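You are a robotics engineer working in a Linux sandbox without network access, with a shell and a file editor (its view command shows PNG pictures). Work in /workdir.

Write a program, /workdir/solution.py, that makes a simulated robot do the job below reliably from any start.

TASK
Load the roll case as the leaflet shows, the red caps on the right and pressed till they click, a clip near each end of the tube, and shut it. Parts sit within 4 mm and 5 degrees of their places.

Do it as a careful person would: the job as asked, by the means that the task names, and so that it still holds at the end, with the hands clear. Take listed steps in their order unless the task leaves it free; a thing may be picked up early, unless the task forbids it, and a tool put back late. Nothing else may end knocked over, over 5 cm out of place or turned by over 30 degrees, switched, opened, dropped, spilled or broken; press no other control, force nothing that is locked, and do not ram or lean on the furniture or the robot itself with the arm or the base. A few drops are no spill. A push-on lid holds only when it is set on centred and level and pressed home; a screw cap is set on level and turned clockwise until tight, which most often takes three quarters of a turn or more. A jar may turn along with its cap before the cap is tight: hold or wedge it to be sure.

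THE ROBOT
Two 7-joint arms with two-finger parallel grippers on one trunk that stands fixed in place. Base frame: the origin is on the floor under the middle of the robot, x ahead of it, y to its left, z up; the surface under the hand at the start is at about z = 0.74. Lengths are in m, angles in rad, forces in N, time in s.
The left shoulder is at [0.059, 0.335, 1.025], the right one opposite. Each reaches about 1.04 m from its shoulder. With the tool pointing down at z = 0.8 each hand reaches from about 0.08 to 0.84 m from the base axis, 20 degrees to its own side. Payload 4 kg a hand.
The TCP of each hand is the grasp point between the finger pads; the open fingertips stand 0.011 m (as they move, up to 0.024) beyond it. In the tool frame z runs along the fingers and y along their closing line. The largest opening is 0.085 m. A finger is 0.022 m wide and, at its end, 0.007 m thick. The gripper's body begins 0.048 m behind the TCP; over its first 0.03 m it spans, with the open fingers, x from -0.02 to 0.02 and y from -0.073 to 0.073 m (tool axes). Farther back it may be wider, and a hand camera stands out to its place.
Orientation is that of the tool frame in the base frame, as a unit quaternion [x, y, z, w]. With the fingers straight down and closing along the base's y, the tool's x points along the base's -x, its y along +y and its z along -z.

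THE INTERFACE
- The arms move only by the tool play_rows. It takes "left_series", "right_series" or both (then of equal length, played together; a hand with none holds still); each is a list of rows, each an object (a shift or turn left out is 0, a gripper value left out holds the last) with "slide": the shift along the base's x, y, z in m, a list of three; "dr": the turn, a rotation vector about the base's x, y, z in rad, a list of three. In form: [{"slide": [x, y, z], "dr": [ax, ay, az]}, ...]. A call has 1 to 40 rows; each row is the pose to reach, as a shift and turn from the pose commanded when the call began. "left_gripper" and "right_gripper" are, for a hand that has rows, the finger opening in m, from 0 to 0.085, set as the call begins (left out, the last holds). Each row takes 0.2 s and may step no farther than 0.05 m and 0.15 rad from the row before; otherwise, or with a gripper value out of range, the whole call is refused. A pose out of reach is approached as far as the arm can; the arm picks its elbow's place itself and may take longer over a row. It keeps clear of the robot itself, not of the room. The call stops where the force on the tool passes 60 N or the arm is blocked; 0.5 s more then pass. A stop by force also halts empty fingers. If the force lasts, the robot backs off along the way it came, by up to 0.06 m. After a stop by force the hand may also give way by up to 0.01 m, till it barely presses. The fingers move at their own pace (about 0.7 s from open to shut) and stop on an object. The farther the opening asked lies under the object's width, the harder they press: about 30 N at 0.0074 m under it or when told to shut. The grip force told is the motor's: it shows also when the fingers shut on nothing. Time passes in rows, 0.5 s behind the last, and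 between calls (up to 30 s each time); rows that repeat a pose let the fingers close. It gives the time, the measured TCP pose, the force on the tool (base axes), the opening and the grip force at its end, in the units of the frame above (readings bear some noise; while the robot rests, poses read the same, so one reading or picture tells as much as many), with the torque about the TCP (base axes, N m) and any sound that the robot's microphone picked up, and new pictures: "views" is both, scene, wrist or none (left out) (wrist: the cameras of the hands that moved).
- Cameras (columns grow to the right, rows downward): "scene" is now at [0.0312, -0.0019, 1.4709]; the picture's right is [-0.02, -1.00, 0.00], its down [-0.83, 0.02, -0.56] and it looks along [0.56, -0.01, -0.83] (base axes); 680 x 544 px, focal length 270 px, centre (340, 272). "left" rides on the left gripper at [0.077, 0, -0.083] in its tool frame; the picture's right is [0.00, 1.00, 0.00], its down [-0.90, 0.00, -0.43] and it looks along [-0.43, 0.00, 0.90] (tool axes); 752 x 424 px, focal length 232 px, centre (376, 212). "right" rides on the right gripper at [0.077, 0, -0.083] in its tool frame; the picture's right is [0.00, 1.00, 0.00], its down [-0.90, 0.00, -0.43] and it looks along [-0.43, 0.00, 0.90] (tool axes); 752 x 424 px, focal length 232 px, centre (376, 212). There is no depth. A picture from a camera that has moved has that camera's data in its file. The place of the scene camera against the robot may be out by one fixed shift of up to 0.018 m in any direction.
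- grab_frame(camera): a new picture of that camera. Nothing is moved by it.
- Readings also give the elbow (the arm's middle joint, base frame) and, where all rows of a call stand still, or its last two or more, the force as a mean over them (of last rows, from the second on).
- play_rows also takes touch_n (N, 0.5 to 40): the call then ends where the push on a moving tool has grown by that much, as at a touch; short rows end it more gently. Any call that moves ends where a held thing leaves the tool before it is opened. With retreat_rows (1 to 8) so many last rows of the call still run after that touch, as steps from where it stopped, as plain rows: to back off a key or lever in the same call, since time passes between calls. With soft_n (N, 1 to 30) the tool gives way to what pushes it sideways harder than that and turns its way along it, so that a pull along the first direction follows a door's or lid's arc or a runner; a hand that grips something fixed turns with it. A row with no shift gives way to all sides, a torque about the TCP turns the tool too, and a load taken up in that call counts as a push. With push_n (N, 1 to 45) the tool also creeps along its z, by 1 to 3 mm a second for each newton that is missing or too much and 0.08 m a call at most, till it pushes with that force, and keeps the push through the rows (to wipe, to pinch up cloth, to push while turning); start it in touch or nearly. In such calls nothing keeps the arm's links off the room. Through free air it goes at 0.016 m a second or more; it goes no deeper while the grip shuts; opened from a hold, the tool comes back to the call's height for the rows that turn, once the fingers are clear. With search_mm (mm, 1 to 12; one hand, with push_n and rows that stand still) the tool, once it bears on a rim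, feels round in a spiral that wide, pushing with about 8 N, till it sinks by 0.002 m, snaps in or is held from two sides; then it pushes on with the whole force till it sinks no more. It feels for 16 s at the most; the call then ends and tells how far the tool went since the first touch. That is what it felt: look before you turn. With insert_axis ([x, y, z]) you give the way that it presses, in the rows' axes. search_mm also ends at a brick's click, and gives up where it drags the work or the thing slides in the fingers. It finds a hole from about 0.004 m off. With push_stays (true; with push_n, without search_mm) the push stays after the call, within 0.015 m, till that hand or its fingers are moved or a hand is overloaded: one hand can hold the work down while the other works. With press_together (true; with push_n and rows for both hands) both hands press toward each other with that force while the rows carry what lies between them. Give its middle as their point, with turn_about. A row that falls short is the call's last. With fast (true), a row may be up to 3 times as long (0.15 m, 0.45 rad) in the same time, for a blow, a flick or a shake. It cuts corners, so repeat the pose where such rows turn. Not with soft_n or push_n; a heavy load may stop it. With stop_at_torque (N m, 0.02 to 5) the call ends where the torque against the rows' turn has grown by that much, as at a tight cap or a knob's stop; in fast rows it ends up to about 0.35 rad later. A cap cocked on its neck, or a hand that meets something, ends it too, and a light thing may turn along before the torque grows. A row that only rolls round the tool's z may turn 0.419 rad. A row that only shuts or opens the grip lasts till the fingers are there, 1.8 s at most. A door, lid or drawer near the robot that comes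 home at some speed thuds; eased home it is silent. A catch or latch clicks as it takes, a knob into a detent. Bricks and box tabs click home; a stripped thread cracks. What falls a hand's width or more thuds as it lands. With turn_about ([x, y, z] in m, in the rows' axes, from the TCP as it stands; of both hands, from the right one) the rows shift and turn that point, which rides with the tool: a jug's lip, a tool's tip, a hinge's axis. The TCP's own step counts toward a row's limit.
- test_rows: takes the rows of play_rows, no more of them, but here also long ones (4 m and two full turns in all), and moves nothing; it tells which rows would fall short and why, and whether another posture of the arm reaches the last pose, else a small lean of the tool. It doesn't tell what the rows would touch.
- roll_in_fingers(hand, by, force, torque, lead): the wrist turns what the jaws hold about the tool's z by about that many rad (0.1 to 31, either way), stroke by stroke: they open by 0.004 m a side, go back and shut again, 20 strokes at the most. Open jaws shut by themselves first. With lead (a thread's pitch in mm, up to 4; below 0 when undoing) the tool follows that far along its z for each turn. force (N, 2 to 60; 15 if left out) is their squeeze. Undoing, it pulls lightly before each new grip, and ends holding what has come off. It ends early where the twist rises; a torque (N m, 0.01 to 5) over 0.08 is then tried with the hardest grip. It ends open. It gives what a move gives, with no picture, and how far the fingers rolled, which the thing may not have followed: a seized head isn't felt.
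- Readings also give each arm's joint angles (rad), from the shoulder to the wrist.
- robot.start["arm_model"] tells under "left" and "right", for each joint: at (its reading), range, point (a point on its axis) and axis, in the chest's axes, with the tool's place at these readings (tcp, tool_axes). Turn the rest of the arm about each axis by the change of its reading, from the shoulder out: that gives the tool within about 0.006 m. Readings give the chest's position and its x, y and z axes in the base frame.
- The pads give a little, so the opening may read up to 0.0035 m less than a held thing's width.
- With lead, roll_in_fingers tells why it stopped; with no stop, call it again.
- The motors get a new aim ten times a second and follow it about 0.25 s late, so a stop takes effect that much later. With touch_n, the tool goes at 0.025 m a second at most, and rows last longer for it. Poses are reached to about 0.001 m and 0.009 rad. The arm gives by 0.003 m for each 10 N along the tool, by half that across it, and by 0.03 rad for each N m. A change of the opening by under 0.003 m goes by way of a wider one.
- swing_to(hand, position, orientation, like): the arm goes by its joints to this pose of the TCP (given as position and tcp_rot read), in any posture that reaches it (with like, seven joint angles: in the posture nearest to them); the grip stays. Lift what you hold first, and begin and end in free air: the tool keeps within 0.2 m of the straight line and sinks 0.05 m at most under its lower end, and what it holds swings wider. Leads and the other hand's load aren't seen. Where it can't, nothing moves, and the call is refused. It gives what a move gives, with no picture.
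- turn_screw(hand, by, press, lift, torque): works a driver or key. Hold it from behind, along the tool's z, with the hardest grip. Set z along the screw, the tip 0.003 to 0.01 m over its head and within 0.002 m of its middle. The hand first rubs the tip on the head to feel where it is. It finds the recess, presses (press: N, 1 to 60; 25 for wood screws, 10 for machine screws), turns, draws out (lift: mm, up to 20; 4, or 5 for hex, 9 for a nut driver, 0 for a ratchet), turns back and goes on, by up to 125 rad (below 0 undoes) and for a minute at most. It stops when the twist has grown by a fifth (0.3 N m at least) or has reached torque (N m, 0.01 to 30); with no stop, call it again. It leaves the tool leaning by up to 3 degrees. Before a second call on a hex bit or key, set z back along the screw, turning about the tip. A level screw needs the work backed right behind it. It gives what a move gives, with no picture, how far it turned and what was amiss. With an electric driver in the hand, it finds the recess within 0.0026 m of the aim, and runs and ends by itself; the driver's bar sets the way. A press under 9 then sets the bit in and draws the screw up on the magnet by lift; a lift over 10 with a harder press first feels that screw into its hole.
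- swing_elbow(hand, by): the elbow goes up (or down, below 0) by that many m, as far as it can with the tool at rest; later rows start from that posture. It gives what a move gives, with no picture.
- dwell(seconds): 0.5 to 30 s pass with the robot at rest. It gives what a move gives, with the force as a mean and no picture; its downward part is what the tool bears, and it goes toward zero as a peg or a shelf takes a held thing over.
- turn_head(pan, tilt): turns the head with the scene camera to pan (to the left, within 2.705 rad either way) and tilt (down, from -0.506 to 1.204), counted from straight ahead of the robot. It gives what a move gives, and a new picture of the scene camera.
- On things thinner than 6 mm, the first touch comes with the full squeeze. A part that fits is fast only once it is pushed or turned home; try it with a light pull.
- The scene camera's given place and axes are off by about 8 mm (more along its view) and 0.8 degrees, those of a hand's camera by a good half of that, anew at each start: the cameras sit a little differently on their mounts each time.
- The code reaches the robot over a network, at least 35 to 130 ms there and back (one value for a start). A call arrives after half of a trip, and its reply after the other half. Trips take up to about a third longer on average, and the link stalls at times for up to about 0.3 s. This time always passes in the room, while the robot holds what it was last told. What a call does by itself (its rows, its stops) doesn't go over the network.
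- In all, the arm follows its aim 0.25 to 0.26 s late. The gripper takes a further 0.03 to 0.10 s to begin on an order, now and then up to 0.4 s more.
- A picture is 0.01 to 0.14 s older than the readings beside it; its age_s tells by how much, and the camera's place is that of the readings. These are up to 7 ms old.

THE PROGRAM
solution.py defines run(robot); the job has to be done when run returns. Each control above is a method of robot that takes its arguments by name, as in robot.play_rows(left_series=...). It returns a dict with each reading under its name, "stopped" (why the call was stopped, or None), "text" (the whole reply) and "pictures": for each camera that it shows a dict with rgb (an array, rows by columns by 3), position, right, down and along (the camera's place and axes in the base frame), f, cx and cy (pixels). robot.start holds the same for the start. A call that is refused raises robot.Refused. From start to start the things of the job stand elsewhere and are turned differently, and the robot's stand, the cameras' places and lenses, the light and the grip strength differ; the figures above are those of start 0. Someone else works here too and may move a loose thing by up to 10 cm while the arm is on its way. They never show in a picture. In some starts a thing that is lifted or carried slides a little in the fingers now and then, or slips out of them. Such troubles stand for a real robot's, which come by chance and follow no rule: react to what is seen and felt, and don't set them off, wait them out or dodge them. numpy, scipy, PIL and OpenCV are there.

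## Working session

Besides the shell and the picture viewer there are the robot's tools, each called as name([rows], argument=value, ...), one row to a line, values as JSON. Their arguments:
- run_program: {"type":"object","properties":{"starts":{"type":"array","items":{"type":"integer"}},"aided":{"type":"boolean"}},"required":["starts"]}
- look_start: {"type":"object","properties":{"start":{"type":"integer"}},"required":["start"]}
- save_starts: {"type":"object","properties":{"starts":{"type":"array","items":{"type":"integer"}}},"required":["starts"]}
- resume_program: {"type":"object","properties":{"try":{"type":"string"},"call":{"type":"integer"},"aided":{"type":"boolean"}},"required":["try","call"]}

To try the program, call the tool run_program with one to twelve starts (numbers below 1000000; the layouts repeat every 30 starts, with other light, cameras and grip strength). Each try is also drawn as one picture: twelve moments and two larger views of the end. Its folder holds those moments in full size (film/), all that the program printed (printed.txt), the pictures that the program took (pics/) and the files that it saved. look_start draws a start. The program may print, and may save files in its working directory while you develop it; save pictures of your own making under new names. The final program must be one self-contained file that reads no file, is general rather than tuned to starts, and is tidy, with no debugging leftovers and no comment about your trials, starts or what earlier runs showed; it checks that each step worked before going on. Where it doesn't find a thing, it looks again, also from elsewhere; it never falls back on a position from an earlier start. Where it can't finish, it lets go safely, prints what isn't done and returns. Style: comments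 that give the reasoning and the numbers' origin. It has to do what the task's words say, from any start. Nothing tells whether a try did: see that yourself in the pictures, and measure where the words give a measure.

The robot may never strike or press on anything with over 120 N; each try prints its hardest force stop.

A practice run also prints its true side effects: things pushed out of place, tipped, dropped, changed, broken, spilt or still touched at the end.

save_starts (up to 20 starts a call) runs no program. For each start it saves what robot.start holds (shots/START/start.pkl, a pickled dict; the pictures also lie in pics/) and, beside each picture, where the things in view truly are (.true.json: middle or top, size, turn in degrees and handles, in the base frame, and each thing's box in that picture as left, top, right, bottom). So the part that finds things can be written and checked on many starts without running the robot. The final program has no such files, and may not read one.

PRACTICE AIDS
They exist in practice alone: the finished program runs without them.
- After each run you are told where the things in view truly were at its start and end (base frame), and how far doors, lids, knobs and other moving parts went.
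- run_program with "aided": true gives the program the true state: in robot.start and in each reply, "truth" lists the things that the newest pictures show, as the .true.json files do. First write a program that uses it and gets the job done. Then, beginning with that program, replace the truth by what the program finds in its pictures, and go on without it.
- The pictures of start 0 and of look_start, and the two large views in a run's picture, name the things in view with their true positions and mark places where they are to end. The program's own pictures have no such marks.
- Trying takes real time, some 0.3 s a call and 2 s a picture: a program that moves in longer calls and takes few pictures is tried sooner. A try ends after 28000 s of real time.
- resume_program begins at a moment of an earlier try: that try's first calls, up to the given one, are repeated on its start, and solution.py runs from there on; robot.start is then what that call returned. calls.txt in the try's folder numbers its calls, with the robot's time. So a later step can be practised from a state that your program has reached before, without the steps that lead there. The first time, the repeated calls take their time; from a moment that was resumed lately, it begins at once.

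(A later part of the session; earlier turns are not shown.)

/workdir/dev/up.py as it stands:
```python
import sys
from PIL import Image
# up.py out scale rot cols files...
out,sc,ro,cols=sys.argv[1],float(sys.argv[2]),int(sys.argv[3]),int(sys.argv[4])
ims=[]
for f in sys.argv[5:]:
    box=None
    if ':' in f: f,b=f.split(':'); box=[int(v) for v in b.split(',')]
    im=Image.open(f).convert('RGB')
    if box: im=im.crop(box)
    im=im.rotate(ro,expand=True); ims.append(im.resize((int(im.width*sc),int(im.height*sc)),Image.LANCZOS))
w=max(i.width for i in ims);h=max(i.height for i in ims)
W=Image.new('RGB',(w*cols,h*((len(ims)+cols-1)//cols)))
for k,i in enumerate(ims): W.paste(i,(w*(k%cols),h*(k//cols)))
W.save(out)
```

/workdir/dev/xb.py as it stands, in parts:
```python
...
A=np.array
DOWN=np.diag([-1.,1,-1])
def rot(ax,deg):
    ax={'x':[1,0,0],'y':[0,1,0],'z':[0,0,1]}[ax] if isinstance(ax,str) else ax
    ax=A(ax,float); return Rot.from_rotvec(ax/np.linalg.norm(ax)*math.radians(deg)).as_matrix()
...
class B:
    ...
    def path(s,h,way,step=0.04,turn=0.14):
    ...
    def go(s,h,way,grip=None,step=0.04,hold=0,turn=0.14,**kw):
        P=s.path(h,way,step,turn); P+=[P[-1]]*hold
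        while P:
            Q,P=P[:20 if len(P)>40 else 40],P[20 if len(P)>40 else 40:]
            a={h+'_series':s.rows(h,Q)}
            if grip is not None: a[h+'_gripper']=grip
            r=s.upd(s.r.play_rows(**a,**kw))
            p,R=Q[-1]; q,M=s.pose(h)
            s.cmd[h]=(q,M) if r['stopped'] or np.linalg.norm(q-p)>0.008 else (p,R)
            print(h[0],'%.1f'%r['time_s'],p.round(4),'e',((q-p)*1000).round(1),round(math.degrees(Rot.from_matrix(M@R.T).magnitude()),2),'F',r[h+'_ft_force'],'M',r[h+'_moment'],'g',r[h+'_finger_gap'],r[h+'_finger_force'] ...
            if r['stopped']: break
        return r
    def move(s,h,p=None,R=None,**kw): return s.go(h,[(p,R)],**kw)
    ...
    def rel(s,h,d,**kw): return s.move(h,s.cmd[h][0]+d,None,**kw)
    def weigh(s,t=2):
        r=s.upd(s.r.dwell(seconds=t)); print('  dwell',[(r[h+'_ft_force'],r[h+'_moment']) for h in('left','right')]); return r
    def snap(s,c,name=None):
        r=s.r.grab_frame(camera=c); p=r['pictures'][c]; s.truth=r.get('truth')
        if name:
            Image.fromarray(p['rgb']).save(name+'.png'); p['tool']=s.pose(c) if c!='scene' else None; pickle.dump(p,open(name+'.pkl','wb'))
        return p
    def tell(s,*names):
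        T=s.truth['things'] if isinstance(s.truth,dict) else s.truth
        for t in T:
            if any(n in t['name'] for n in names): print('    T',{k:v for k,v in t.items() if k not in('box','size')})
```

```bash
cd /workdir/runs/007_start0; head -24 printed.txt | cut -c1-600; python3 ../../dev/up.py ../../dev/a.png 0.9 180 2 roll_held.png roll_over.png roll_in.png sp_over.png sp_at.png sp_held.png
```

```text
/workdir/runs/007_start0 True
{'stopped': None, 'text': 'right hand would fall short: row 1, 2 (row 1: joint 6, 7 at its end (1 is at the shoulder); short by 0.016 m and 0.244 rad; no clear posture reaches the last pose from here)', 'right hand would fall short': 'row 1, 2 (row 1: joint 6, 7 at its end (1 is at the shoulder); short by 0.016 m and 0.244 rad; no clear posture reaches the last pose from here)', 'truth': [{'name': 'roll case', 'centre': [0.582, -0.036, 0.774], 'size': [0.324, 0.218, 0.068], 'yaw': -88.0, 'tilt': 0, 'foot_top_z': [0.74, 0.808]}, {'name': 'clear film roll', 'centre': [0.57, 0.298, 0.762], 'size'
r 3.0 [ 0.35 -0.55  1.05] e [ 1.3  0.4 -0.1] 0.0 F [0.4, 0.1, 0.1] M [0.01, 0.02, 0.01] g 0.0851 0.0  J [-1.6, 0.8, -1.8, 1.7, 0.8, 1.7, 2.9]
l 4.9 [0.555 0.367 0.874] e [ 0.4  0.7 -0.1] 0.39 F [0.9, -0.2, 0.8] M [0.05, -0.02, -0.01] g 0.0602 0.0  J [-0.5, 0.7, -0.7, 1.6, 0.5, 1.0, 2.6]
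  dwell [([-0.1, -0.3, -0.2], [0.03, 0.0, -0.02]), ([-0.6, 0.5, 0.3], [0.0, 0.0, -0.01])]
l 8.9 [0.555 0.367 0.774] e [-0.1 -0.2  0.8] 0.31 F [-0.6, 0.4, 0.9] M [0.0, 0.02, 0.04] g 0.0602 0.0  J [-0.4, 0.9, -0.6, 1.7, 0.6, 0.8, 2.5]
l 10.0 [0.555 0.367 0.774] e [-0.4 -0.2  1.1] 0.21 F [-0.3, 0.1, 0.4] M [-0.04, -0.16, -0.01] g 0.0375 29.5  J [-0.4, 0.9, -0.6, 1.7, 0.6, 0.8, 2.5]
l 11.2 [0.555 0.367 0.894] e [-0.5  0.2  1.4] 0.29 F [0.1, -0.5, -1.7] M [0.01, -0.05, -0.01] g 0.0375 30.0  J [-0.5, 0.7, -0.7, 1.5, 0.5, 1.1, 2.6]
  dwell [([0.3, -0.1, -1.8], [0.02, 0.0, -0.04]), ([-0.3, 0.5, -0.5], [-0.02, 0.03, -0.01])]
l 16.7 [ 0.6157 -0.0347  0.899 ] e [ 0.4 -1.1 -0.5] 0.32 F [0.5, 0.1, -2.1] M [-0.04, 0.01, -0.04] g 0.0375 29.8  J [1.1, 0.8, 0.7, 1.5, -0.1, 0.5, 0.8]
l 17.7 [ 0.6446 -0.0336  0.839 ] e [ 0.3 -2.2 -2.1] 0.19 F [-0.1, -0.6, -0.2] M [0.01, 0.0, 0.01] g 0.0375 29.7  J [1.1, 0.9, 0.6, 1.5, -0.1, 0.4, 0.8]
    T {'name': 'parchment roll', 'centre': [0.652, -0.035, 0.827], 'yaw': 3.0, 'tilt': 90, 'foot_top_z': [0.799, 0.854]}
   ! ["stopped in row 6 (left hand): the force on the tool changed by as much as was asked; the commanded pose now lies on the row's line, as far along as the tool got"]
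l 20.7 [ 0.6446 -0.0336  0.779 ] e [-0.3  0.1 11.8] 0.2 F [0.4, 0.0, -0.7] M [0.03, -0.01, -0.07] g 0.0375 29.8 stopped in row 6 (left hand): the force on the tool changed by as much as was asked; the commanded pose now lies on the row's line, as far along as the tool got J [1.1, 1.0, 0.6, 1.5, -0.1, 0.3, 0.8]
l 21.7 [ 0.6443 -0.0335  0.7908] e [ 0.4 -0.2  0.5] 0.11 F [1.4, -0.1, 0.9] M [0.0, -0.01, 0.01] g 0.0451 0.3  J [1.1, 1.0, 0.6, 1.5, -0.1, 0.3, 0.8]
l 23.0 [ 0.6156 -0.0346  0.8318] e [-0.  -0.8  0.2] 0.0 F [0.6, 0.4, -0.1] M [0.01, -0.01, 0.02] g 0.0451 0.1  J [1.1, 0.9, 0.6, 1.6, -0.1, 0.4, 0.8]
    T {'name': 'roll case', 'centre': [0.582, -0.036, 0.774], 'yaw': -88.0, 'tilt': 0, 'foot_top_z': [0.74, 0.808]}
    T {'name': 'parchment roll', 'centre': [0.66, -0.033, 0.776], 'yaw': 2.0, 'tilt': 90, 'foot_top_z': [0.75, 0.802]}
    T {'name': 'roll case lid', 'centre': [0.74, -0.03, 0.917], 'handles': [[0.774, -0.028, 1.017]], 'moves': 'turns', 'axis': [-0.04, 1.0, 0.0], 'pivot': [0.694, -0.032, 0.808], 'now': 112.0, 'shut_open': [0.0, 112.0]}
l 25.1 [ 0.582 -0.036  0.951] e [-0.2  0.1 -1.5] 0.35 F [-0.5, 0.6, 1.1] M [-0.04, -0.02, 0.01] g 0.0352 0.0  J [0.7, 0.9, 0.2, 0.8, -0.1, 1.5, 1.0]
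l 28.2 [ 0.4109 -0.27    0.8776] e [ 0.3 -0.5  0. ] 0.49 F [-0.2, -0.6, 0.6] M [0.02, -0.01, 0.01] g 0.0352 0.0  J [1.1, 0.8, 0.3, 1.3, -0.7, 0.8, -0.6]
  dwell [([0.1, -0.7, 0.6], [0.0, 0.0, 0.02]), ([-0.5, 0.3, -0.2], [-0.02, 0.0, -0.01])]
l 32.3 [ 0.4109 -0.27    0.7776] e [ 1.4 -0.9 -1.9] 0.48 F [0.4, -0.3, 0.1] M [-0.01, 0.01, 0.0] g 0.0352 0.0  J [1.1, 1.0, 0.2, 1.3, -0.8, 0.6, -0.5]
l 33.5 [ 0.4109 -0.27    0.7776] e [ 1.4 -0.9 -0.6] 0.48 F [0.5, 0.3, 0.7] M [-0.03, 0.07, -0.01] g 0.0117 29.7  J [1.1, 1.0, 0.2, 1.3, -0.8, 0.6, -0.5]
```

View /workdir/dev/a.png

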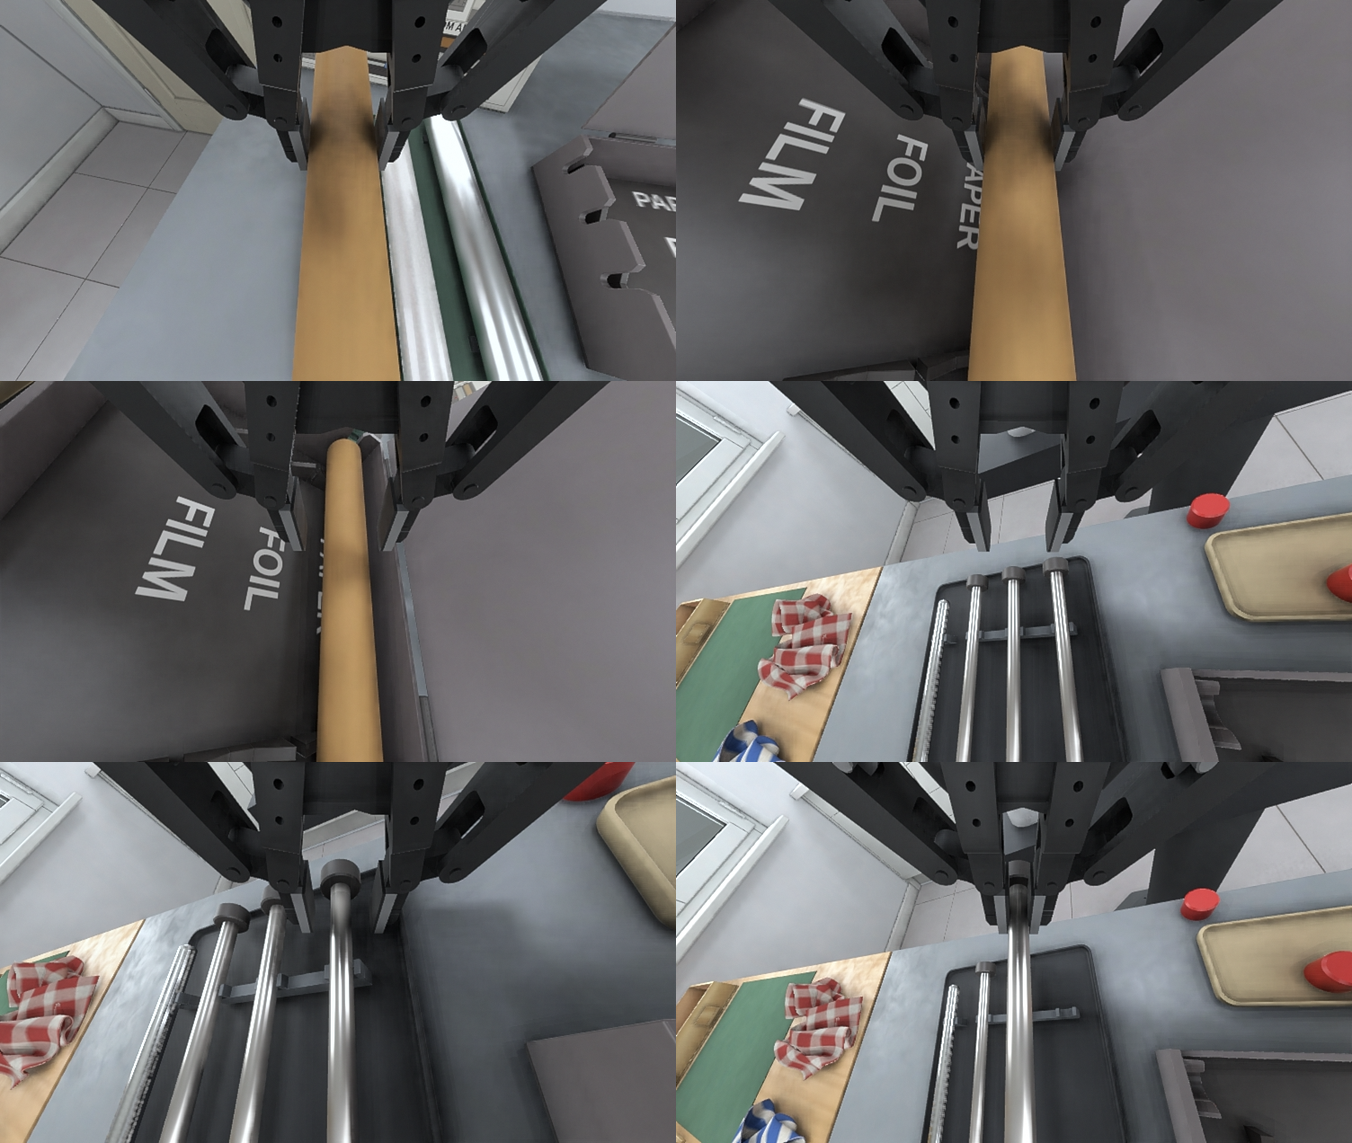

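```bash
cd /workdir; sed -i "s/r\['stopped'\] or ''/'STOP' if r['stopped'] else ''/" dev/xb.py; cat > solution.py <<'E'
import sys; sys.path.insert(0,'/workdir/dev')
from xb import *
def run(robot):
    b=B(robot)
    C=A([0.582,-0.036,0.74]); Y=rot('z',2.15)
    def at(x,y,z): return C+Y@A([x,y,z])/1000
    L=326.5
    def pose(s,zw,th,lean=25,x=79,L=L,d=0.015):
        t=math.radians(th); u=A([0,-math.cos(t),-math.sin(t)])
        tip=A([x,160,zw])+u*(s-2); g=tip-u*L
        R=Y@rot('x',th)@rot('y',-lean)@rot('z',90)@DOWN
        return at(*g)-R[:,2]*d,R
    b.move('right',[0.35,-0.65,1.15],DOWN)
    R=rot('z',90)@DOWN
    b.go('left',[([0.42,-0.1,0.92],rot('z',110)@DOWN),([0.42,0.3,0.92],R)])
    p,R=pose(-15,45,8)
    b.go('left',[(p+[0,0,0.04],R)])
    b.go('right',[([0.45,-0.2,1.0],rot('z',-90)@DOWN),(at(20,60,130),rot('y',-20)@rot('z',-90)@DOWN)])
    b.go('right',[(at(-10,130,130),rot('y',-20)@rot('z',-60)@DOWN)])
    b.go('left',[(p,R)],step=0.02); b.snap('right','i0'); b.tell('roll spindle')
    for s,zw in((15,45),(60,45),(110,45),(170,57),(240,57),(296,57),(310,45)):
        th=min(8,math.degrees((zw-34)/s))
        b.go('left',[pose(s,zw,th)],touch_n=8,step=0.02); b.snap('right',f'i{s}'); b.tell('parch','case'); 
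        if s==60: b.go('right',[(at(-10,0,130),rot('y',-20)@rot('z',-60)@DOWN)])
    b.move('left',grip=0.04); b.snap('right','j0'); b.tell('parch','roll spindle')
    p,R=pose(310,45,0,L=354,d=0.013)
    b.go('left',[(p,R)],step=0.01); b.snap('left','j1')
    b.move('left',grip=0.0)
    b.go('left',[pose(310,43,0,L=354,d=0.013)],step=0.01);b.snap('right','j2'); b.tell('parch','roll spindle')
    b.go('left',[pose(343,43,0,L=354,d=0.013)],step=0.01,touch_n=6);b.snap('right','j3'); b.tell('parch','roll spindle','case')
    b.move('left',grip=0.04); b.rel('left',[0,0,0.08]); b.snap('left','j4'); b.tell('parch','roll spindle','case')
E
```

```text
(no output)
```

resume_program(try="007_start0", call=29, aided=true)

```text
start 0: the program ran to its end; ended at 92 s after 34 calls; force stops 0; side effects: none; picture: runs/008_start0/film.png
truly, at the start (base frame, m): roll case middle [0.582, -0.036, 0.774], turned -88.0 degrees; clear film roll middle [0.57, 0.298, 0.762], turned -78.0 degrees; aluminium foil roll middle [0.585, 0.23, 0.762], turned -78.0 degrees; parchment roll middle [0.555, 0.367, 0.763], turned -78.0 degrees; roll spindle middle [0.559, -0.266, 0.764], turned -86.0 degrees; roll spindle middle [0.563, -0.314, 0.764], turned -86.0 degrees; roll spindle middle [0.567, -0.362, 0.764], turned -86.0 degrees; guide tube middle [0.571, -0.41, 0.764], turned -86.0 degrees; guide clip middle [0.405, 0.076, 0.759], turned -90.0 degrees; guide clip middle [0.405, 0.03, 0.759], turned -90.0 degrees; spindle cap middle [0.41, -0.009, 0.754], turned -163.0 degrees; spindle cap middle [0.421, -0.081, 0.754], turned 11.0 degrees; spindle cap middle [0.344, -0.142, 0.75], turned 175.0 degrees; roll case lid middle [0.74, -0.03, 0.917], turned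 to 112.0 degrees (shut 0.0, open 112.0); roll tray middle [0.57, 0.298, 0.745], turned -78.0 degrees; spindle tray middle [0.565, -0.337, 0.752], turned -86.0 degrees
truly, at the end (base frame, m): roll case middle [0.581, -0.038, 0.774], turned -88.0 degrees; clear film roll middle [0.57, 0.298, 0.762], turned -78.0 degrees; aluminium foil roll middle [0.586, 0.228, 0.763], turned -78.0 degrees; parchment roll middle [0.659, -0.034, 0.776], turned 2.0 degrees; roll spindle middle [0.647, 0.284, 0.789], turned -171.0 degrees; roll spindle middle [0.563, -0.314, 0.764], turned -86.0 degrees; roll spindle middle [0.567, -0.362, 0.764], turned -86.0 degrees; guide tube middle [0.571, -0.41, 0.764], turned -86.0 degrees; guide clip middle [0.405, 0.076, 0.759], turned -90.0 degrees; guide clip middle [0.405, 0.03, 0.759], turned -90.0 degrees; spindle cap middle [0.41, -0.009, 0.754], turned -163.0 degrees; spindle cap middle [0.421, -0.081, 0.754], turned 11.0 degrees; spindle cap middle [0.344, -0.142, 0.75], turned 175.0 degrees; roll case lid middle [0.74, -0.032, 0.917], turned to 112.0 degrees (shut 0.0, open 112.0); fittings tray middle [0.405, -0.02, 0.745], turned -90.0 degrees; roll tray middle [0.57, 0.298, 0.745], turned -78.0 degrees
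truly, parts that move: roll case lid turns from 0 (shut) to 112 (open) degrees: 112 at the start, 112 to 112 on the way, 112 at the end
776], 'yaw': 2.0, 'tilt': 90, 'foot_top_z': [0.751, 0.801]}
    T {'name': 'roll spindle', 'centre': [0.647, 0.315, 0.788], 'yaw': -166.0, 'tilt': 79, 'foot_top_z': [0.736, 0.84]}
    T {'name': 'roll spindle', 'centre': [0.563, -0.314, 0.764], 'yaw': -86.0, 'tilt': 90, 'foot_top_z': [0.75, 0.778]}
    T {'name': 'roll spindle', 'centre': [0.567, -0.362, 0.764], 'yaw': -86.0, 'tilt': 90, 'foot_top_z': [0.75, 0.778]}
l 89.4 [0.649  0.1396 0.7948] e [-2.3  1.2  0.3] 0.43 F [0.2, 4.0, 2.2] M [0.18, 0.0, -0.03] g 0.0077 26.0  J [0.6, 0.8, 0.4, 1.7, -0.2, 0.3, 1.3]
    T {'name': 'roll case', 'centre': [0.582, -0.037, 0.774], 'yaw': -88.0, 'tilt': 0, 'foot_top_z': [0.74, 0.808]}
    T {'name': 'parchment roll', 'centre': [0.66, -0.034, 0.776], 'yaw': 2.0, 'tilt': 90, 'foot_top_z': [0.751, 0.801]}
    T {'name': 'roll spindle', 'centre': [0.644, 0.284, 0.793], 'yaw': -168.0, 'tilt': 81, 'foot_top_z': [0.746, 0.839]}
    T {'name': 'roll spindle', 'centre': [0.563, -0.314, 0.764], 'yaw': -86.0, 'tilt': 90, 'foot_top_z': [0.75, 0.778]}
    T {'name': 'roll spindle', 'centre': [0.567, -0.362, 0.764], 'yaw': -86.0, 'tilt': 90, 'foot_top_z': [0.75, 0.778]}
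    T {'name': 'roll case lid', 'centre': [0.74, -0.031, 0.917], 'handles': [[0.774, -0.03, 1.017]], 'moves': 'turns', 'axis': [-0.04, 1.0, 0.0], 'pivot': [0.694, -0.033, 0.808], 'now': 112.0, 'shut_open': [0.0, 112.0]}
l 90.8 [0.649  0.1396 0.7948] e [-1.5  0.6  0.6] 0.35 F [0.7, 3.1, 0.9] M [-0.09, 0.05, -0.06] g 0.0403 0.0  J [0.6, 0.8, 0.4, 1.7, -0.2, 0.3, 1.3]
l 91.9 [0.649  0.1396 0.8748] e [-1.8 -0.9  0. ] 0.35 F [-0.2, -0.2, -0.2] M [0.01, 0.01, 0.04] g 0.0403 0.0  J [0.7, 0.7, 0.4, 1.6, -0.2, 0.5, 1.3]
    T {'name': 'roll case', 'centre': [0.581, -0.038, 0.774], 'yaw': -88.0, 'tilt': 0, 'foot_top_z': [0.74, 0.808]}
    T {'name': 'parchment roll', 'centre': [0.659, -0.034, 0.776], 'yaw': 2.0, 'tilt': 90, 'foot_top_z': [0.751, 0.801]}
    T {'name': 'roll spindle', 'centre': [0.647, 0.284, 0.789], 'yaw': -171.0, 'tilt': 86, 'foot_top_z': [0.759, 0.819]}
    T {'name': 'roll spindle', 'centre': [0.563, -0.314, 0.764], 'yaw': -86.0, 'tilt': 90, 'foot_top_z': [0.75, 0.778]}
    T {'name': 'roll spindle', 'centre': [0.567, -0.362, 0.764], 'yaw': -86.0, 'tilt': 90, 'foot_top_z': [0.75, 0.778]}
    T {'name': 'roll case lid', 'centre': [0.74, -0.032, 0.917], 'handles': [[0.773, -0.031, 1.017]], 'moves': 'turns', 'axis': [-0.04, 1.0, 0.0], 'pivot': [0.693, -0.034, 0.808], 'now': 112.0, 'shut_open': [0.0, 112.0]}
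```

```bash
cd /workdir/runs/008_start0; grep -v -E "0.764\]|lid|parch" printed.txt | cut -c1-190 | head -30; python3 ../../dev/up.py ../../dev/a.png 0.9 180 2 i0.png i15.png i60.png i170.png
```

```text
   ! ['right hand out of reach, approached as far as the arm can: row 4 (row 4: joint 6, 7 at its end (1 is at the shoulder); short by 0.025 m and 0.0 rad)']
r 50.2 [ 0.35 -0.65  1.15] e [  0.3  18.2 -19. ] 0.36 F [-0.1, -0.4, 0.6] M [0.01, 0.04, 0.0] g 0.0851 0.1  J [-1.5, 0.9, -2.0, 1.3, 1.0, 2.0, 3.1]
l 54.9 [0.42 0.3  0.92] e [ 1.6 -1.   0.6] 0.4 F [1.0, 0.1, -0.6] M [0.06, -0.02, -0.02] g 0.0116 29.6  J [0.3, 0.3, 0.2, 2.0, -0.1, 0.9, 1.6]
l 56.9 [0.6359 0.4646 0.8863] e [ 2.9 -0.  -0.7] 0.43 F [0.1, -0.3, -0.7] M [0.1, 0.0, -0.01] g 0.0116 29.9  J [-0.1, 0.6, 0.2, 1.7, -0.1, 0.4, 1.9]
r 62.2 [0.5997 0.0247 0.87  ] e [-0.4 -1.5  2.2] 0.26 F [-0.3, 0.3, -0.1] M [-0.01, -0.02, -0.01] g 0.0851 0.0  J [0.5, 0.8, -0.3, 1.3, 0.6, 0.9, 0.5]
r 63.5 [0.5671 0.0935 0.87  ] e [-1.3 -0.5  2.5] 0.48 F [0.3, 1.1, -0.5] M [-0.01, -0.01, -0.04] g 0.0851 0.1  J [0.6, 0.9, -0.4, 1.2, 0.7, 1.0, 0.8]
l 64.7 [0.6359 0.4646 0.8463] e [ 1.3 -0.8 -1. ] 0.29 F [-0.6, 0.0, -1.0] M [0.07, -0.03, -0.01] g 0.0116 30.3  J [-0.1, 0.6, 0.1, 1.8, -0.1, 0.3, 1.9]
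    T {'name': 'roll spindle', 'centre': [0.653, 0.322, 0.804], 'yaw': 166.0, 'tilt': 101, 'foot_top_z': [0.752, 0.857]}
   ! ["stopped in row 2 (left hand): the force on the tool changed by as much as was asked; the commanded pose now lies on the row's line, as far along as the tool got"]
l 66.8 [0.637  0.435  0.8421] e [ 0.8 10.1  1.5] 0.16 F [0.1, -0.6, 0.6] M [0.1, -0.01, 0.01] g 0.0116 29.9 STOP J [-0.0, 0.6, 0.2, 1.8, -0.1, 0.2, 1.8]
    T {'name': 'roll case', 'centre': [0.582, -0.037, 0.774], 'yaw': -88.0, 'tilt': 0, 'foot_top_z': [0.74, 0.808]}
   ! ["stopped in row 1 (left hand): the force on the tool changed by as much as was asked; the commanded pose now lies on the row's line, as far along as the tool got"]
l 68.2 [0.6387 0.3904 0.8358] e [-1.4 54.4  8.7] 0.21 F [-0.6, 0.7, -0.1] M [0.09, -0.03, -0.09] g 0.0116 29.8 STOP J [-0.0, 0.6, 0.2, 1.8, -0.1, 0.2, 1.8]
    T {'name': 'roll case', 'centre': [0.582, -0.037, 0.774], 'yaw': -88.0, 'tilt': 0, 'foot_top_z': [0.74, 0.808]}
r 70.5 [ 0.572  -0.0364  0.87  ] e [-1.2  0.7 -0.4] 0.43 F [-0.1, -0.5, 0.5] M [0.0, -0.06, -0.01] g 0.0851 0.1  J [0.4, 0.7, -0.4, 1.6, 0.8, 0.8, 0.9]
   ! ["stopped in row 1 (left hand): the force on the tool changed by as much as was asked; the commanded pose now lies on the row's line, as far along as the tool got"]
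l 71.8 [0.6405 0.3425 0.8203] e [ -2.9 102.2  23.6] 2.27 F [0.0, 1.3, -0.2] M [0.13, 0.02, 0.0] g 0.0116 30.2 STOP J [-0.0, 0.6, 0.2, 1.8, -0.1, 0.2, 1.8]
    T {'name': 'roll case', 'centre': [0.582, -0.037, 0.774], 'yaw': -88.0, 'tilt': 0, 'foot_top_z': [0.74, 0.808]}
   ! ["stopped in row 1 (left hand): the force on the tool changed by as much as was asked; the commanded pose now lies on the row's line, as far along as the tool got"]
l 73.2 [0.6428 0.2817 0.8318] e [ -4.9 162.8  12.4] 0.2 F [-0.6, 0.3, -0.4] M [0.09, -0.01, -0.01] g 0.0116 29.4 STOP J [-0.0, 0.6, 0.2, 1.8, -0.1, 0.2, 1.8]
    T {'name': 'roll case', 'centre': [0.582, -0.037, 0.774], 'yaw': -88.0, 'tilt': 0, 'foot_top_z': [0.74, 0.808]}
   ! ["stopped in row 1 (left hand): the force on the tool changed by as much as was asked; the commanded pose now lies on the row's line, as far along as the tool got"]
l 74.6 [0.6454 0.2133 0.819 ] e [ -7.6 231.2  25.2] 2.48 F [0.4, 0.8, -0.3] M [0.09, 0.02, 0.03] g 0.0116 30.1 STOP J [-0.0, 0.6, 0.2, 1.8, -0.1, 0.2, 1.8]
    T {'name': 'roll case', 'centre': [0.582, -0.037, 0.774], 'yaw': -88.0, 'tilt': 0, 'foot_top_z': [0.74, 0.808]}
   ! ["stopped in row 1 (left hand): the force on the tool changed by as much as was asked; the commanded pose now lies on the row's line, as far along as the tool got"]
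l 76.0 [0.6474 0.1579 0.8131] e [ -9.6 286.   31.1] 3.46 F [0.2, 0.3, -0.6] M [0.13, 0.0, 0.01] g 0.0116 30.1 STOP J [-0.0, 0.6, 0.2, 1.8, -0.1, 0.2, 1.8]
    T {'name': 'roll case', 'centre': [0.582, -0.037, 0.774], 'yaw': -88.0, 'tilt': 0, 'foot_top_z': [0.74, 0.808]}
   ! ["stopped in row 1 (left hand): the force on the tool changed by as much as was asked; the commanded pose now lies on the row's line, as far along as the tool got"]
l 77.5 [0.6479 0.1446 0.7992] e [ -9.9 299.4  44.6] 5.92 F [-0.6, -0.3, -0.6] M [0.09, -0.02, 0.01] g 0.0116 29.9 STOP J [-0.0, 0.6, 0.2, 1.8, -0.1, 0.2, 1.8]
    T {'name': 'roll case', 'centre': [0.582, -0.037, 0.774], 'yaw': -88.0, 'tilt': 0, 'foot_top_z': [0.74, 0.808]}
```

View /workdir/dev/a.png

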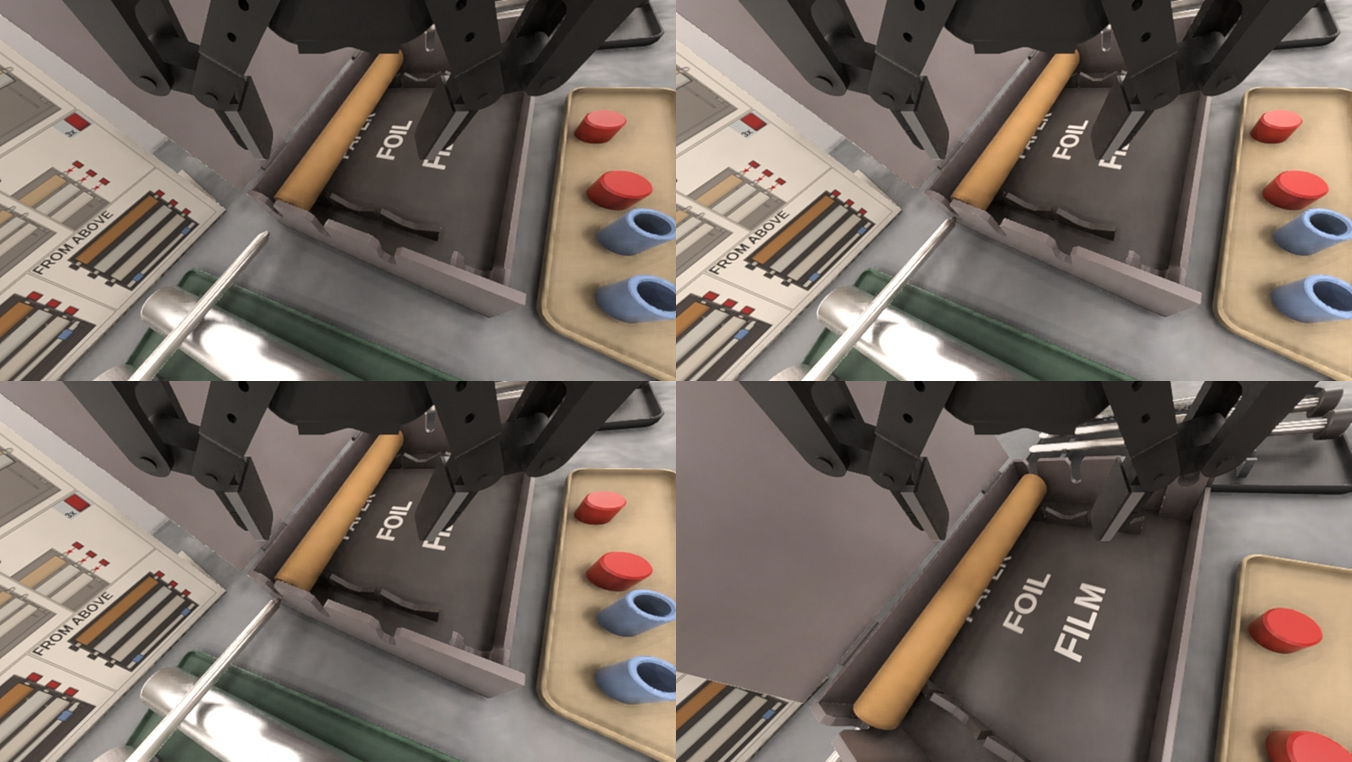

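```bash
cd /workdir; cat >> dev/xb.py <<'E'
    def thing(s,name,near,cam='scene'):
        s.snap(cam); c=[t for t in s.truth if t['name']==name]
        return min(c,key=lambda t:np.linalg.norm(A(t['centre'])-near)) if c else None
    def inhand(s,h,name,cam=None):
        p,R=s.pose(h); t=s.thing(name,p,cam or h)
        if t: print('    inhand',((A(t['centre'])-p)@R*1000).round(1),t['centre'],t['yaw'],t['tilt'],t['foot_top_z'])
E
cat > solution.py <<'E'
import sys; sys.path.insert(0,'/workdir/dev')
from xb import *
def run(robot):
    b=B(robot); ih=lambda:b.inhand('left','roll spindle','scene')
    ih()
    b.move('right',[0.35,-0.6,1.05],rot('z',-30)@DOWN); ih()
    R0=b.cmd['left'][1]
    b.go('left',[([0.42,-0.2,0.92],None)],step=0.01); ih()
    b.go('left',[([0.42,-0.27,0.92],None)],step=0.04); ih()
    b.go('left',[([0.42,-0.27,1.0],None)],step=0.04); ih()
    b.go('left',[([0.42,-0.27,0.92],None)],step=0.04); ih()
    b.go('left',[([0.42,-0.1,0.92],rot('z',110)@DOWN)],turn=0.05); ih()
    b.weigh(5); ih()
    b.go('left',[([0.42,0.3,0.92],rot('z',90)@DOWN)]); ih()
    b.weigh(5); ih()
    b.go('left',[([0.42,0.3,0.92],rot('z',110)@DOWN)]); ih()
    b.go('left',[([0.42,0.3,0.92],rot('z',90)@DOWN)]); ih()
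    b.go('left',[([0.44,0.3,0.92],rot('x',15)@rot('z',90)@DOWN)]); ih()
    b.go('left',[([0.36,0.3,0.85],None)],step=0.005); ih(); b.weigh(5)
    for k in range(5):
        b.rel('left',[0,0,-0.008],step=0.002); b.weigh(4)
    ih()
E
```

```text
(no output)
```

resume_program(try="007_start0", call=29, aided=true)

```text
start 0: the program ran to its end; ended at 120 s after 39 calls; force stops 0; side effects: wd spindle0 is still touched; picture: runs/009_start0/film.png
truly, at the start (base frame, m): roll case middle [0.582, -0.036, 0.774], turned -88.0 degrees; clear film roll middle [0.57, 0.298, 0.762], turned -78.0 degrees; aluminium foil roll middle [0.585, 0.23, 0.762], turned -78.0 degrees; parchment roll middle [0.555, 0.367, 0.763], turned -78.0 degrees; roll spindle middle [0.559, -0.266, 0.764], turned -86.0 degrees; roll spindle middle [0.563, -0.314, 0.764], turned -86.0 degrees; roll spindle middle [0.567, -0.362, 0.764], turned -86.0 degrees; guide tube middle [0.571, -0.41, 0.764], turned -86.0 degrees; guide clip middle [0.405, 0.076, 0.759], turned -90.0 degrees; guide clip middle [0.405, 0.03, 0.759], turned -90.0 degrees; spindle cap middle [0.41, -0.009, 0.754], turned -163.0 degrees; spindle cap middle [0.421, -0.081, 0.754], turned 11.0 degrees; spindle cap middle [0.344, -0.142, 0.75], turned 175.0 degrees; roll case lid middle [0.74, -0.03, 0.917], turned to 112.0 degrees (shut 0.0, open 112.0); roll tray middle [0.57, 0.298, 0.745], turned -78.0 degrees; spindle tray middle [0.565, -0.337, 0.752], turned -86.0 degrees
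truly, at the end (base frame, m): roll case middle [0.582, -0.036, 0.774], turned -88.0 degrees; clear film roll middle [0.57, 0.298, 0.762], turned -78.0 degrees; aluminium foil roll middle [0.585, 0.23, 0.762], turned -78.0 degrees; parchment roll middle [0.66, -0.033, 0.776], turned 2.0 degrees; roll spindle middle [0.361, 0.158, 0.774], turned 174.0 degrees; roll spindle middle [0.563, -0.314, 0.764], turned -86.0 degrees; roll spindle middle [0.567, -0.362, 0.764], turned -86.0 degrees; guide tube middle [0.571, -0.41, 0.764], turned -86.0 degrees; guide clip middle [0.405, 0.076, 0.759], turned -90.0 degrees; guide clip middle [0.405, 0.03, 0.759], turned -90.0 degrees; spindle cap middle [0.41, -0.009, 0.754], turned -163.0 degrees; spindle cap middle [0.421, -0.081, 0.754], turned 11.0 degrees; spindle cap middle [0.344, -0.142, 0.75], turned 175.0 degrees; roll tray middle [0.57, 0.298, 0.745], turned -78.0 degrees; fittings tray middle [0.405, -0.02, 0.745], turned -90.0 degrees; red tea towel middle [0.458, -0.752, 0.758]
truly, parts that move: roll case lid turns from 0 (shut) to 112 (open) degrees: 112 at the start, 112 to 112 on the way, 112 at the end
inhand [ 1.465e+02 -1.000e-01  1.800e+01] [0.42, 0.152, 0.904] 179.0 92 [0.881, 0.927]
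  dwell [([0.1, -0.8, 0.5], [0.08, -0.01, -0.01]), ([0.7, 0.0, 0.4], [0.0, 0.0, 0.01])]
    inhand [147.1  -0.6  17.3] [0.421, 0.151, 0.904] 179.0 92 [0.881, 0.927]
l 76.7 [0.42 0.3  0.92] e [ 0.4 -1.6 -0.1] 0.37 F [-0.1, -0.5, -0.1] M [0.07, -0.04, -0.01] g 0.0117 29.6  J [0.3, 0.3, 0.3, 2.0, -0.1, 0.9, 1.3]
    inhand [147.   -0.2  17.9] [0.47, 0.16, 0.902] -161.0 92 [0.879, 0.925]
l 77.9 [0.42 0.3  0.92] e [ 0.1 -1.1  0. ] 0.34 F [0.5, -0.3, -0.6] M [0.08, 0.02, -0.03] g 0.0117 29.6  J [0.2, 0.3, 0.2, 2.0, -0.1, 0.9, 1.6]
    inhand [ 1.469e+02 -1.000e-01  1.720e+01] [0.421, 0.152, 0.903] 179.0 92 [0.88, 0.925]
l 78.9 [0.44 0.3  0.92] e [ 0.1 -0.4  0.3] 0.17 F [0.3, 0.4, -0.8] M [0.07, 0.04, 0.04] g 0.0117 30.0  J [0.5, 0.4, 0.3, 1.9, 0.2, 1.0, 1.2]
    inhand [147.2   0.5  17.9] [0.44, 0.162, 0.865] 170.0 107 [0.797, 0.933]
l 84.0 [0.36 0.3  0.85] e [ 0.  -1.  -0.6] 0.09 F [0.5, -0.1, -0.8] M [0.11, 0.0, -0.01] g 0.0117 29.6  J [0.6, 0.4, 0.3, 2.2, 0.2, 0.6, 1.1]
    inhand [146.9   0.   14.8] [0.36, 0.161, 0.797] 171.0 106 [0.732, 0.862]
  dwell [([0.0, -0.1, -1.0], [0.09, 0.01, 0.01]), ([0.0, 0.0, 0.4], [0.01, -0.02, 0.01])]
l 91.2 [0.36  0.3   0.842] e [ 0.6 -1.3  0.6] 0.28 F [-0.4, -0.1, -0.5] M [-0.04, 0.0, 0.03] g 0.0117 30.2  J [0.6, 0.4, 0.3, 2.2, 0.2, 0.6, 1.1]
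  dwell [([-0.2, 0.2, -0.6], [0.04, 0.0, 0.0]), ([0.2, 0.1, -0.1], [0.03, 0.0, 0.01])]
l 97.3 [0.36  0.3   0.834] e [ 0.3 -0.7  0.4] 0.18 F [0.9, -0.4, 0.3] M [-0.14, -0.02, 0.06] g 0.0117 30.0  J [0.6, 0.4, 0.3, 2.2, 0.2, 0.6, 1.1]
  dwell [([0.3, 0.2, -0.1], [-0.12, -0.02, -0.01]), ([-0.3, 0.1, 0.3], [0.0, 0.01, 0.01])]
l 103.4 [0.36  0.3   0.826] e [ 0.4 -0.6 -0.1] 0.18 F [-0.6, 0.0, -0.1] M [-0.18, 0.03, -0.01] g 0.0117 30.1  J [0.6, 0.4, 0.3, 2.2, 0.2, 0.6, 1.1]
  dwell [([0.4, 0.9, 0.2], [-0.08, -0.02, 0.03]), ([0.4, 0.3, -0.3], [-0.02, 0.02, -0.03])]
l 109.5 [0.36  0.3   0.818] e [ 0.2 -1.8  0.3] 0.47 F [1.1, -0.8, -0.2] M [-0.11, -0.02, 0.05] g 0.0117 29.4  J [0.6, 0.5, 0.3, 2.3, 0.2, 0.5, 1.1]
  dwell [([-0.4, -0.1, 0.5], [-0.1, 0.03, -0.04]), ([1.0, 0.0, -0.7], [0.02, 0.02, 0.01])]
l 115.6 [0.36 0.3  0.81] e [ 1.3 -1.  -0.2] 0.4 F [-0.1, 0.4, -0.2] M [-0.17, 0.01, -0.04] g 0.0117 29.8  J [0.6, 0.5, 0.3, 2.3, 0.2, 0.5, 1.1]
  dwell [([-0.6, -0.2, -0.2], [-0.18, -0.01, -0.02]), ([0.4, -0.3, -0.1], [-0.01, 0.0, 0.01])]
    inhand [145.6   0.2  -1.1] [0.361, 0.158, 0.774] 174.0 99 [0.727, 0.82]
```

```bash
cd /workdir; cat runs/009_start0/printed.txt | cut -c1-130
```

```text
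    inhand [147.2  -0.4  13.1] [0.558, -0.264, 0.885] -86.0 90 [0.87, 0.9]
r 50.1 [ 0.35 -0.6   1.05] e [ 0.   0.2 -0.1] 0.42 F [-0.2, -0.3, 0.6] M [0.0, 0.03, 0.0] g 0.0851 0.1  J [-1.6, 0.7, -1.6, 1.6, 0
    inhand [147.2  -0.4  13.2] [0.558, -0.264, 0.885] -86.0 90 [0.87, 0.9]
l 52.3 [ 0.42 -0.2   0.92] e [-0.2 -1.5  1.3] 0.93 F [0.6, -1.2, 0.0] M [-0.04, -0.12, -0.46] g 0.0119 29.7  J [1.0, 0.7, 0.3, 1.4
    inhand [146.9   1.4  16.8] [0.567, -0.202, 0.907] -88.0 91 [0.891, 0.924]
l 53.4 [ 0.42 -0.27  0.92] e [ 1.9 -1.2 -1. ] 0.11 F [0.3, -0.5, -0.4] M [-0.02, 0.05, 0.0] g 0.0117 29.6  J [1.1, 0.8, 0.3, 1.2, 
    inhand [145.9   0.6  17.5] [0.568, -0.269, 0.903] -87.0 92 [0.884, 0.922]
l 54.4 [ 0.42 -0.27  1.  ] e [ 2.3 -0.8  1.2] 0.11 F [0.7, 0.2, -2.0] M [-0.02, 0.09, -0.02] g 0.0117 29.7  J [1.1, 0.7, 0.4, 1.0,
    inhand [146.6  -0.4  18.3] [0.569, -0.268, 0.984] -87.0 92 [0.965, 1.004]
l 55.4 [ 0.42 -0.27  0.92] e [ 0.6 -0.5  1.4] 0.0 F [-0.1, 0.7, -0.2] M [-0.03, 0.05, -0.03] g 0.0117 29.2  J [1.1, 0.8, 0.3, 1.2,
    inhand [146.3   0.2  17.7] [0.567, -0.268, 0.905] -87.0 92 [0.886, 0.924]
l 61.6 [ 0.42 -0.1   0.92] e [ 0.4 -1.8  0.6] 0.31 F [0.3, -0.2, -0.6] M [0.09, 0.0, -0.05] g 0.0117 29.2  J [1.0, 0.7, 0.2, 1.3, 
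    inhand [146.9   0.2  17.3] [0.47, -0.24, 0.903] -161.0 92 [0.88, 0.926]
  dwell [([-0.5, 0.7, -1.2], [0.07, 0.04, 0.0]), ([-0.1, -0.3, 1.0], [-0.01, 0.02, 0.02])]
    inhand [147.4  -0.3  17.8] [0.471, -0.24, 0.902] -161.0 92 [0.879, 0.926]
l 69.8 [0.42 0.3  0.92] e [-0.5 -1.5  1.6] 0.23 F [0.0, 0.7, -0.4] M [0.11, -0.03, 0.02] g 0.0117 29.8  J [0.3, 0.3, 0.2, 2.0, -0.
    inhand [ 1.465e+02 -1.000e-01  1.800e+01] [0.42, 0.152, 0.904] 179.0 92 [0.881, 0.927]
  dwell [([0.1, -0.8, 0.5], [0.08, -0.01, -0.01]), ([0.7, 0.0, 0.4], [0.0, 0.0, 0.01])]
    inhand [147.1  -0.6  17.3] [0.421, 0.151, 0.904] 179.0 92 [0.881, 0.927]
l 76.7 [0.42 0.3  0.92] e [ 0.4 -1.6 -0.1] 0.37 F [-0.1, -0.5, -0.1] M [0.07, -0.04, -0.01] g 0.0117 29.6  J [0.3, 0.3, 0.3, 2.0, 
    inhand [147.   -0.2  17.9] [0.47, 0.16, 0.902] -161.0 92 [0.879, 0.925]
l 77.9 [0.42 0.3  0.92] e [ 0.1 -1.1  0. ] 0.34 F [0.5, -0.3, -0.6] M [0.08, 0.02, -0.03] g 0.0117 29.6  J [0.2, 0.3, 0.2, 2.0, -0
    inhand [ 1.469e+02 -1.000e-01  1.720e+01] [0.421, 0.152, 0.903] 179.0 92 [0.88, 0.925]
l 78.9 [0.44 0.3  0.92] e [ 0.1 -0.4  0.3] 0.17 F [0.3, 0.4, -0.8] M [0.07, 0.04, 0.04] g 0.0117 30.0  J [0.5, 0.4, 0.3, 1.9, 0.2,
    inhand [147.2   0.5  17.9] [0.44, 0.162, 0.865] 170.0 107 [0.797, 0.933]
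l 84.0 [0.36 0.3  0.85] e [ 0.  -1.  -0.6] 0.09 F [0.5, -0.1, -0.8] M [0.11, 0.0, -0.01] g 0.0117 29.6  J [0.6, 0.4, 0.3, 2.2, 0.2
    inhand [146.9   0.   14.8] [0.36, 0.161, 0.797] 171.0 106 [0.732, 0.862]
  dwell [([0.0, -0.1, -1.0], [0.09, 0.01, 0.01]), ([0.0, 0.0, 0.4], [0.01, -0.02, 0.01])]
l 91.2 [0.36  0.3   0.842] e [ 0.6 -1.3  0.6] 0.28 F [-0.4, -0.1, -0.5] M [-0.04, 0.0, 0.03] g 0.0117 30.2  J [0.6, 0.4, 0.3, 2.2,
  dwell [([-0.2, 0.2, -0.6], [0.04, 0.0, 0.0]), ([0.2, 0.1, -0.1], [0.03, 0.0, 0.01])]
l 97.3 [0.36  0.3   0.834] e [ 0.3 -0.7  0.4] 0.18 F [0.9, -0.4, 0.3] M [-0.14, -0.02, 0.06] g 0.0117 30.0  J [0.6, 0.4, 0.3, 2.2,
  dwell [([0.3, 0.2, -0.1], [-0.12, -0.02, -0.01]), ([-0.3, 0.1, 0.3], [0.0, 0.01, 0.01])]
l 103.4 [0.36  0.3   0.826] e [ 0.4 -0.6 -0.1] 0.18 F [-0.6, 0.0, -0.1] M [-0.18, 0.03, -0.01] g 0.0117 30.1  J [0.6, 0.4, 0.3, 2.
  dwell [([0.4, 0.9, 0.2], [-0.08, -0.02, 0.03]), ([0.4, 0.3, -0.3], [-0.02, 0.02, -0.03])]
l 109.5 [0.36  0.3   0.818] e [ 0.2 -1.8  0.3] 0.47 F [1.1, -0.8, -0.2] M [-0.11, -0.02, 0.05] g 0.0117 29.4  J [0.6, 0.5, 0.3, 2.
  dwell [([-0.4, -0.1, 0.5], [-0.1, 0.03, -0.04]), ([1.0, 0.0, -0.7], [0.02, 0.02, 0.01])]
l 115.6 [0.36 0.3  0.81] e [ 1.3 -1.  -0.2] 0.4 F [-0.1, 0.4, -0.2] M [-0.17, 0.01, -0.04] g 0.0117 29.8  J [0.6, 0.5, 0.3, 2.3, 0
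  dwell [([-0.6, -0.2, -0.2], [-0.18, -0.01, -0.02]), ([0.4, -0.3, -0.1], [-0.01, 0.0, 0.01])]
    inhand [145.6   0.2  -1.1] [0.361, 0.158, 0.774] 174.0 99 [0.727, 0.82]
```

```bash
cd /workdir; cat > solution.py <<'E'
import sys; sys.path.insert(0,'/workdir/dev')
from xb import *
def run(robot):
    b=B(robot); ih=lambda:b.inhand('left','roll spindle','scene')
    C=A([0.582,-0.036,0.74]); Y=rot('z',2.15)
    def at(x,y,z): return C+Y@A([x,y,z])/1000
    def st(cam='scene',name=None):
        b.snap(cam,name)
        for t in b.truth:
            if t['name'] in('parchment roll','roll case') or t['name']=='roll spindle' and t['centre'][1]>-0.2: print('      ',t['name'],((A(t['centre'])-C)@Y*1000).round(1),t['yaw'],t['tilt'])
    def pose(s,zw,th,lean=25,x=79,L=326.5,d=0.015):
        t=math.radians(th); u=A([0,-math.cos(t),-math.sin(t)])
        tip=A([x,160,zw])+u*(s-2); g=tip-u*L
        R=Y@rot('x',th)@rot('y',-lean)@rot('z',90)@DOWN
        return at(*g)-R[:,2]*d,R
    b.move('right',[0.35,-0.6,1.05],rot('z',-30)@DOWN)
    R=rot('z',90)@DOWN
    b.go('left',[([0.42,-0.27,0.92],R),([0.42,0.4,0.92],R)]); ih()
    p,R=pose(8,44,8)
    b.go('left',[(p+[0,0,0.05],R)]); ih()
    b.go('right',[([0.45,-0.2,1.0],rot('z',-90)@DOWN),(at(20,60,130),rot('y',-20)@rot('z',-90)@DOWN),(at(-10,100,130),rot('y',-20)@rot('z',-60)@DOWN)])
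    b.go('left',[(p,R)],step=0.01); st('right','i0')
    for s,zw in((30,44),(60,44),(110,45),(170,53),(240,56),(296,58),(310,45)):
        th=min(8,math.degrees((zw-31)/s))
        r=b.go('left',[pose(s,zw,th)],touch_n=8,step=0.02); st('right',f'i{s}')
        if r['stopped']: return
        if s==60: b.go('right',[(at(-10,-100,130),rot('y',-20)@rot('z',-60)@DOWN)])
    b.move('left',grip=0.04); st('right','j0')
    p,R=pose(310,45,0,L=354,d=0.013)
    b.go('left',[(p,R)],step=0.01); st('left','j1')
    b.move('left',grip=0.0)
    for z in (44,43,42,41):
        b.go('left',[pose(310,z,0,L=354,d=0.013)],step=0.01,hold=4); st('right',f'j2{z}')
    b.go('left',[pose(343,42,0,L=354,d=0.013)],step=0.01,touch_n=6); st('right','j3')
    b.move('left',grip=0.04); b.rel('left',[0,0,0.08]); st('left','j4'); st()
E
```

```text
(no output)
```

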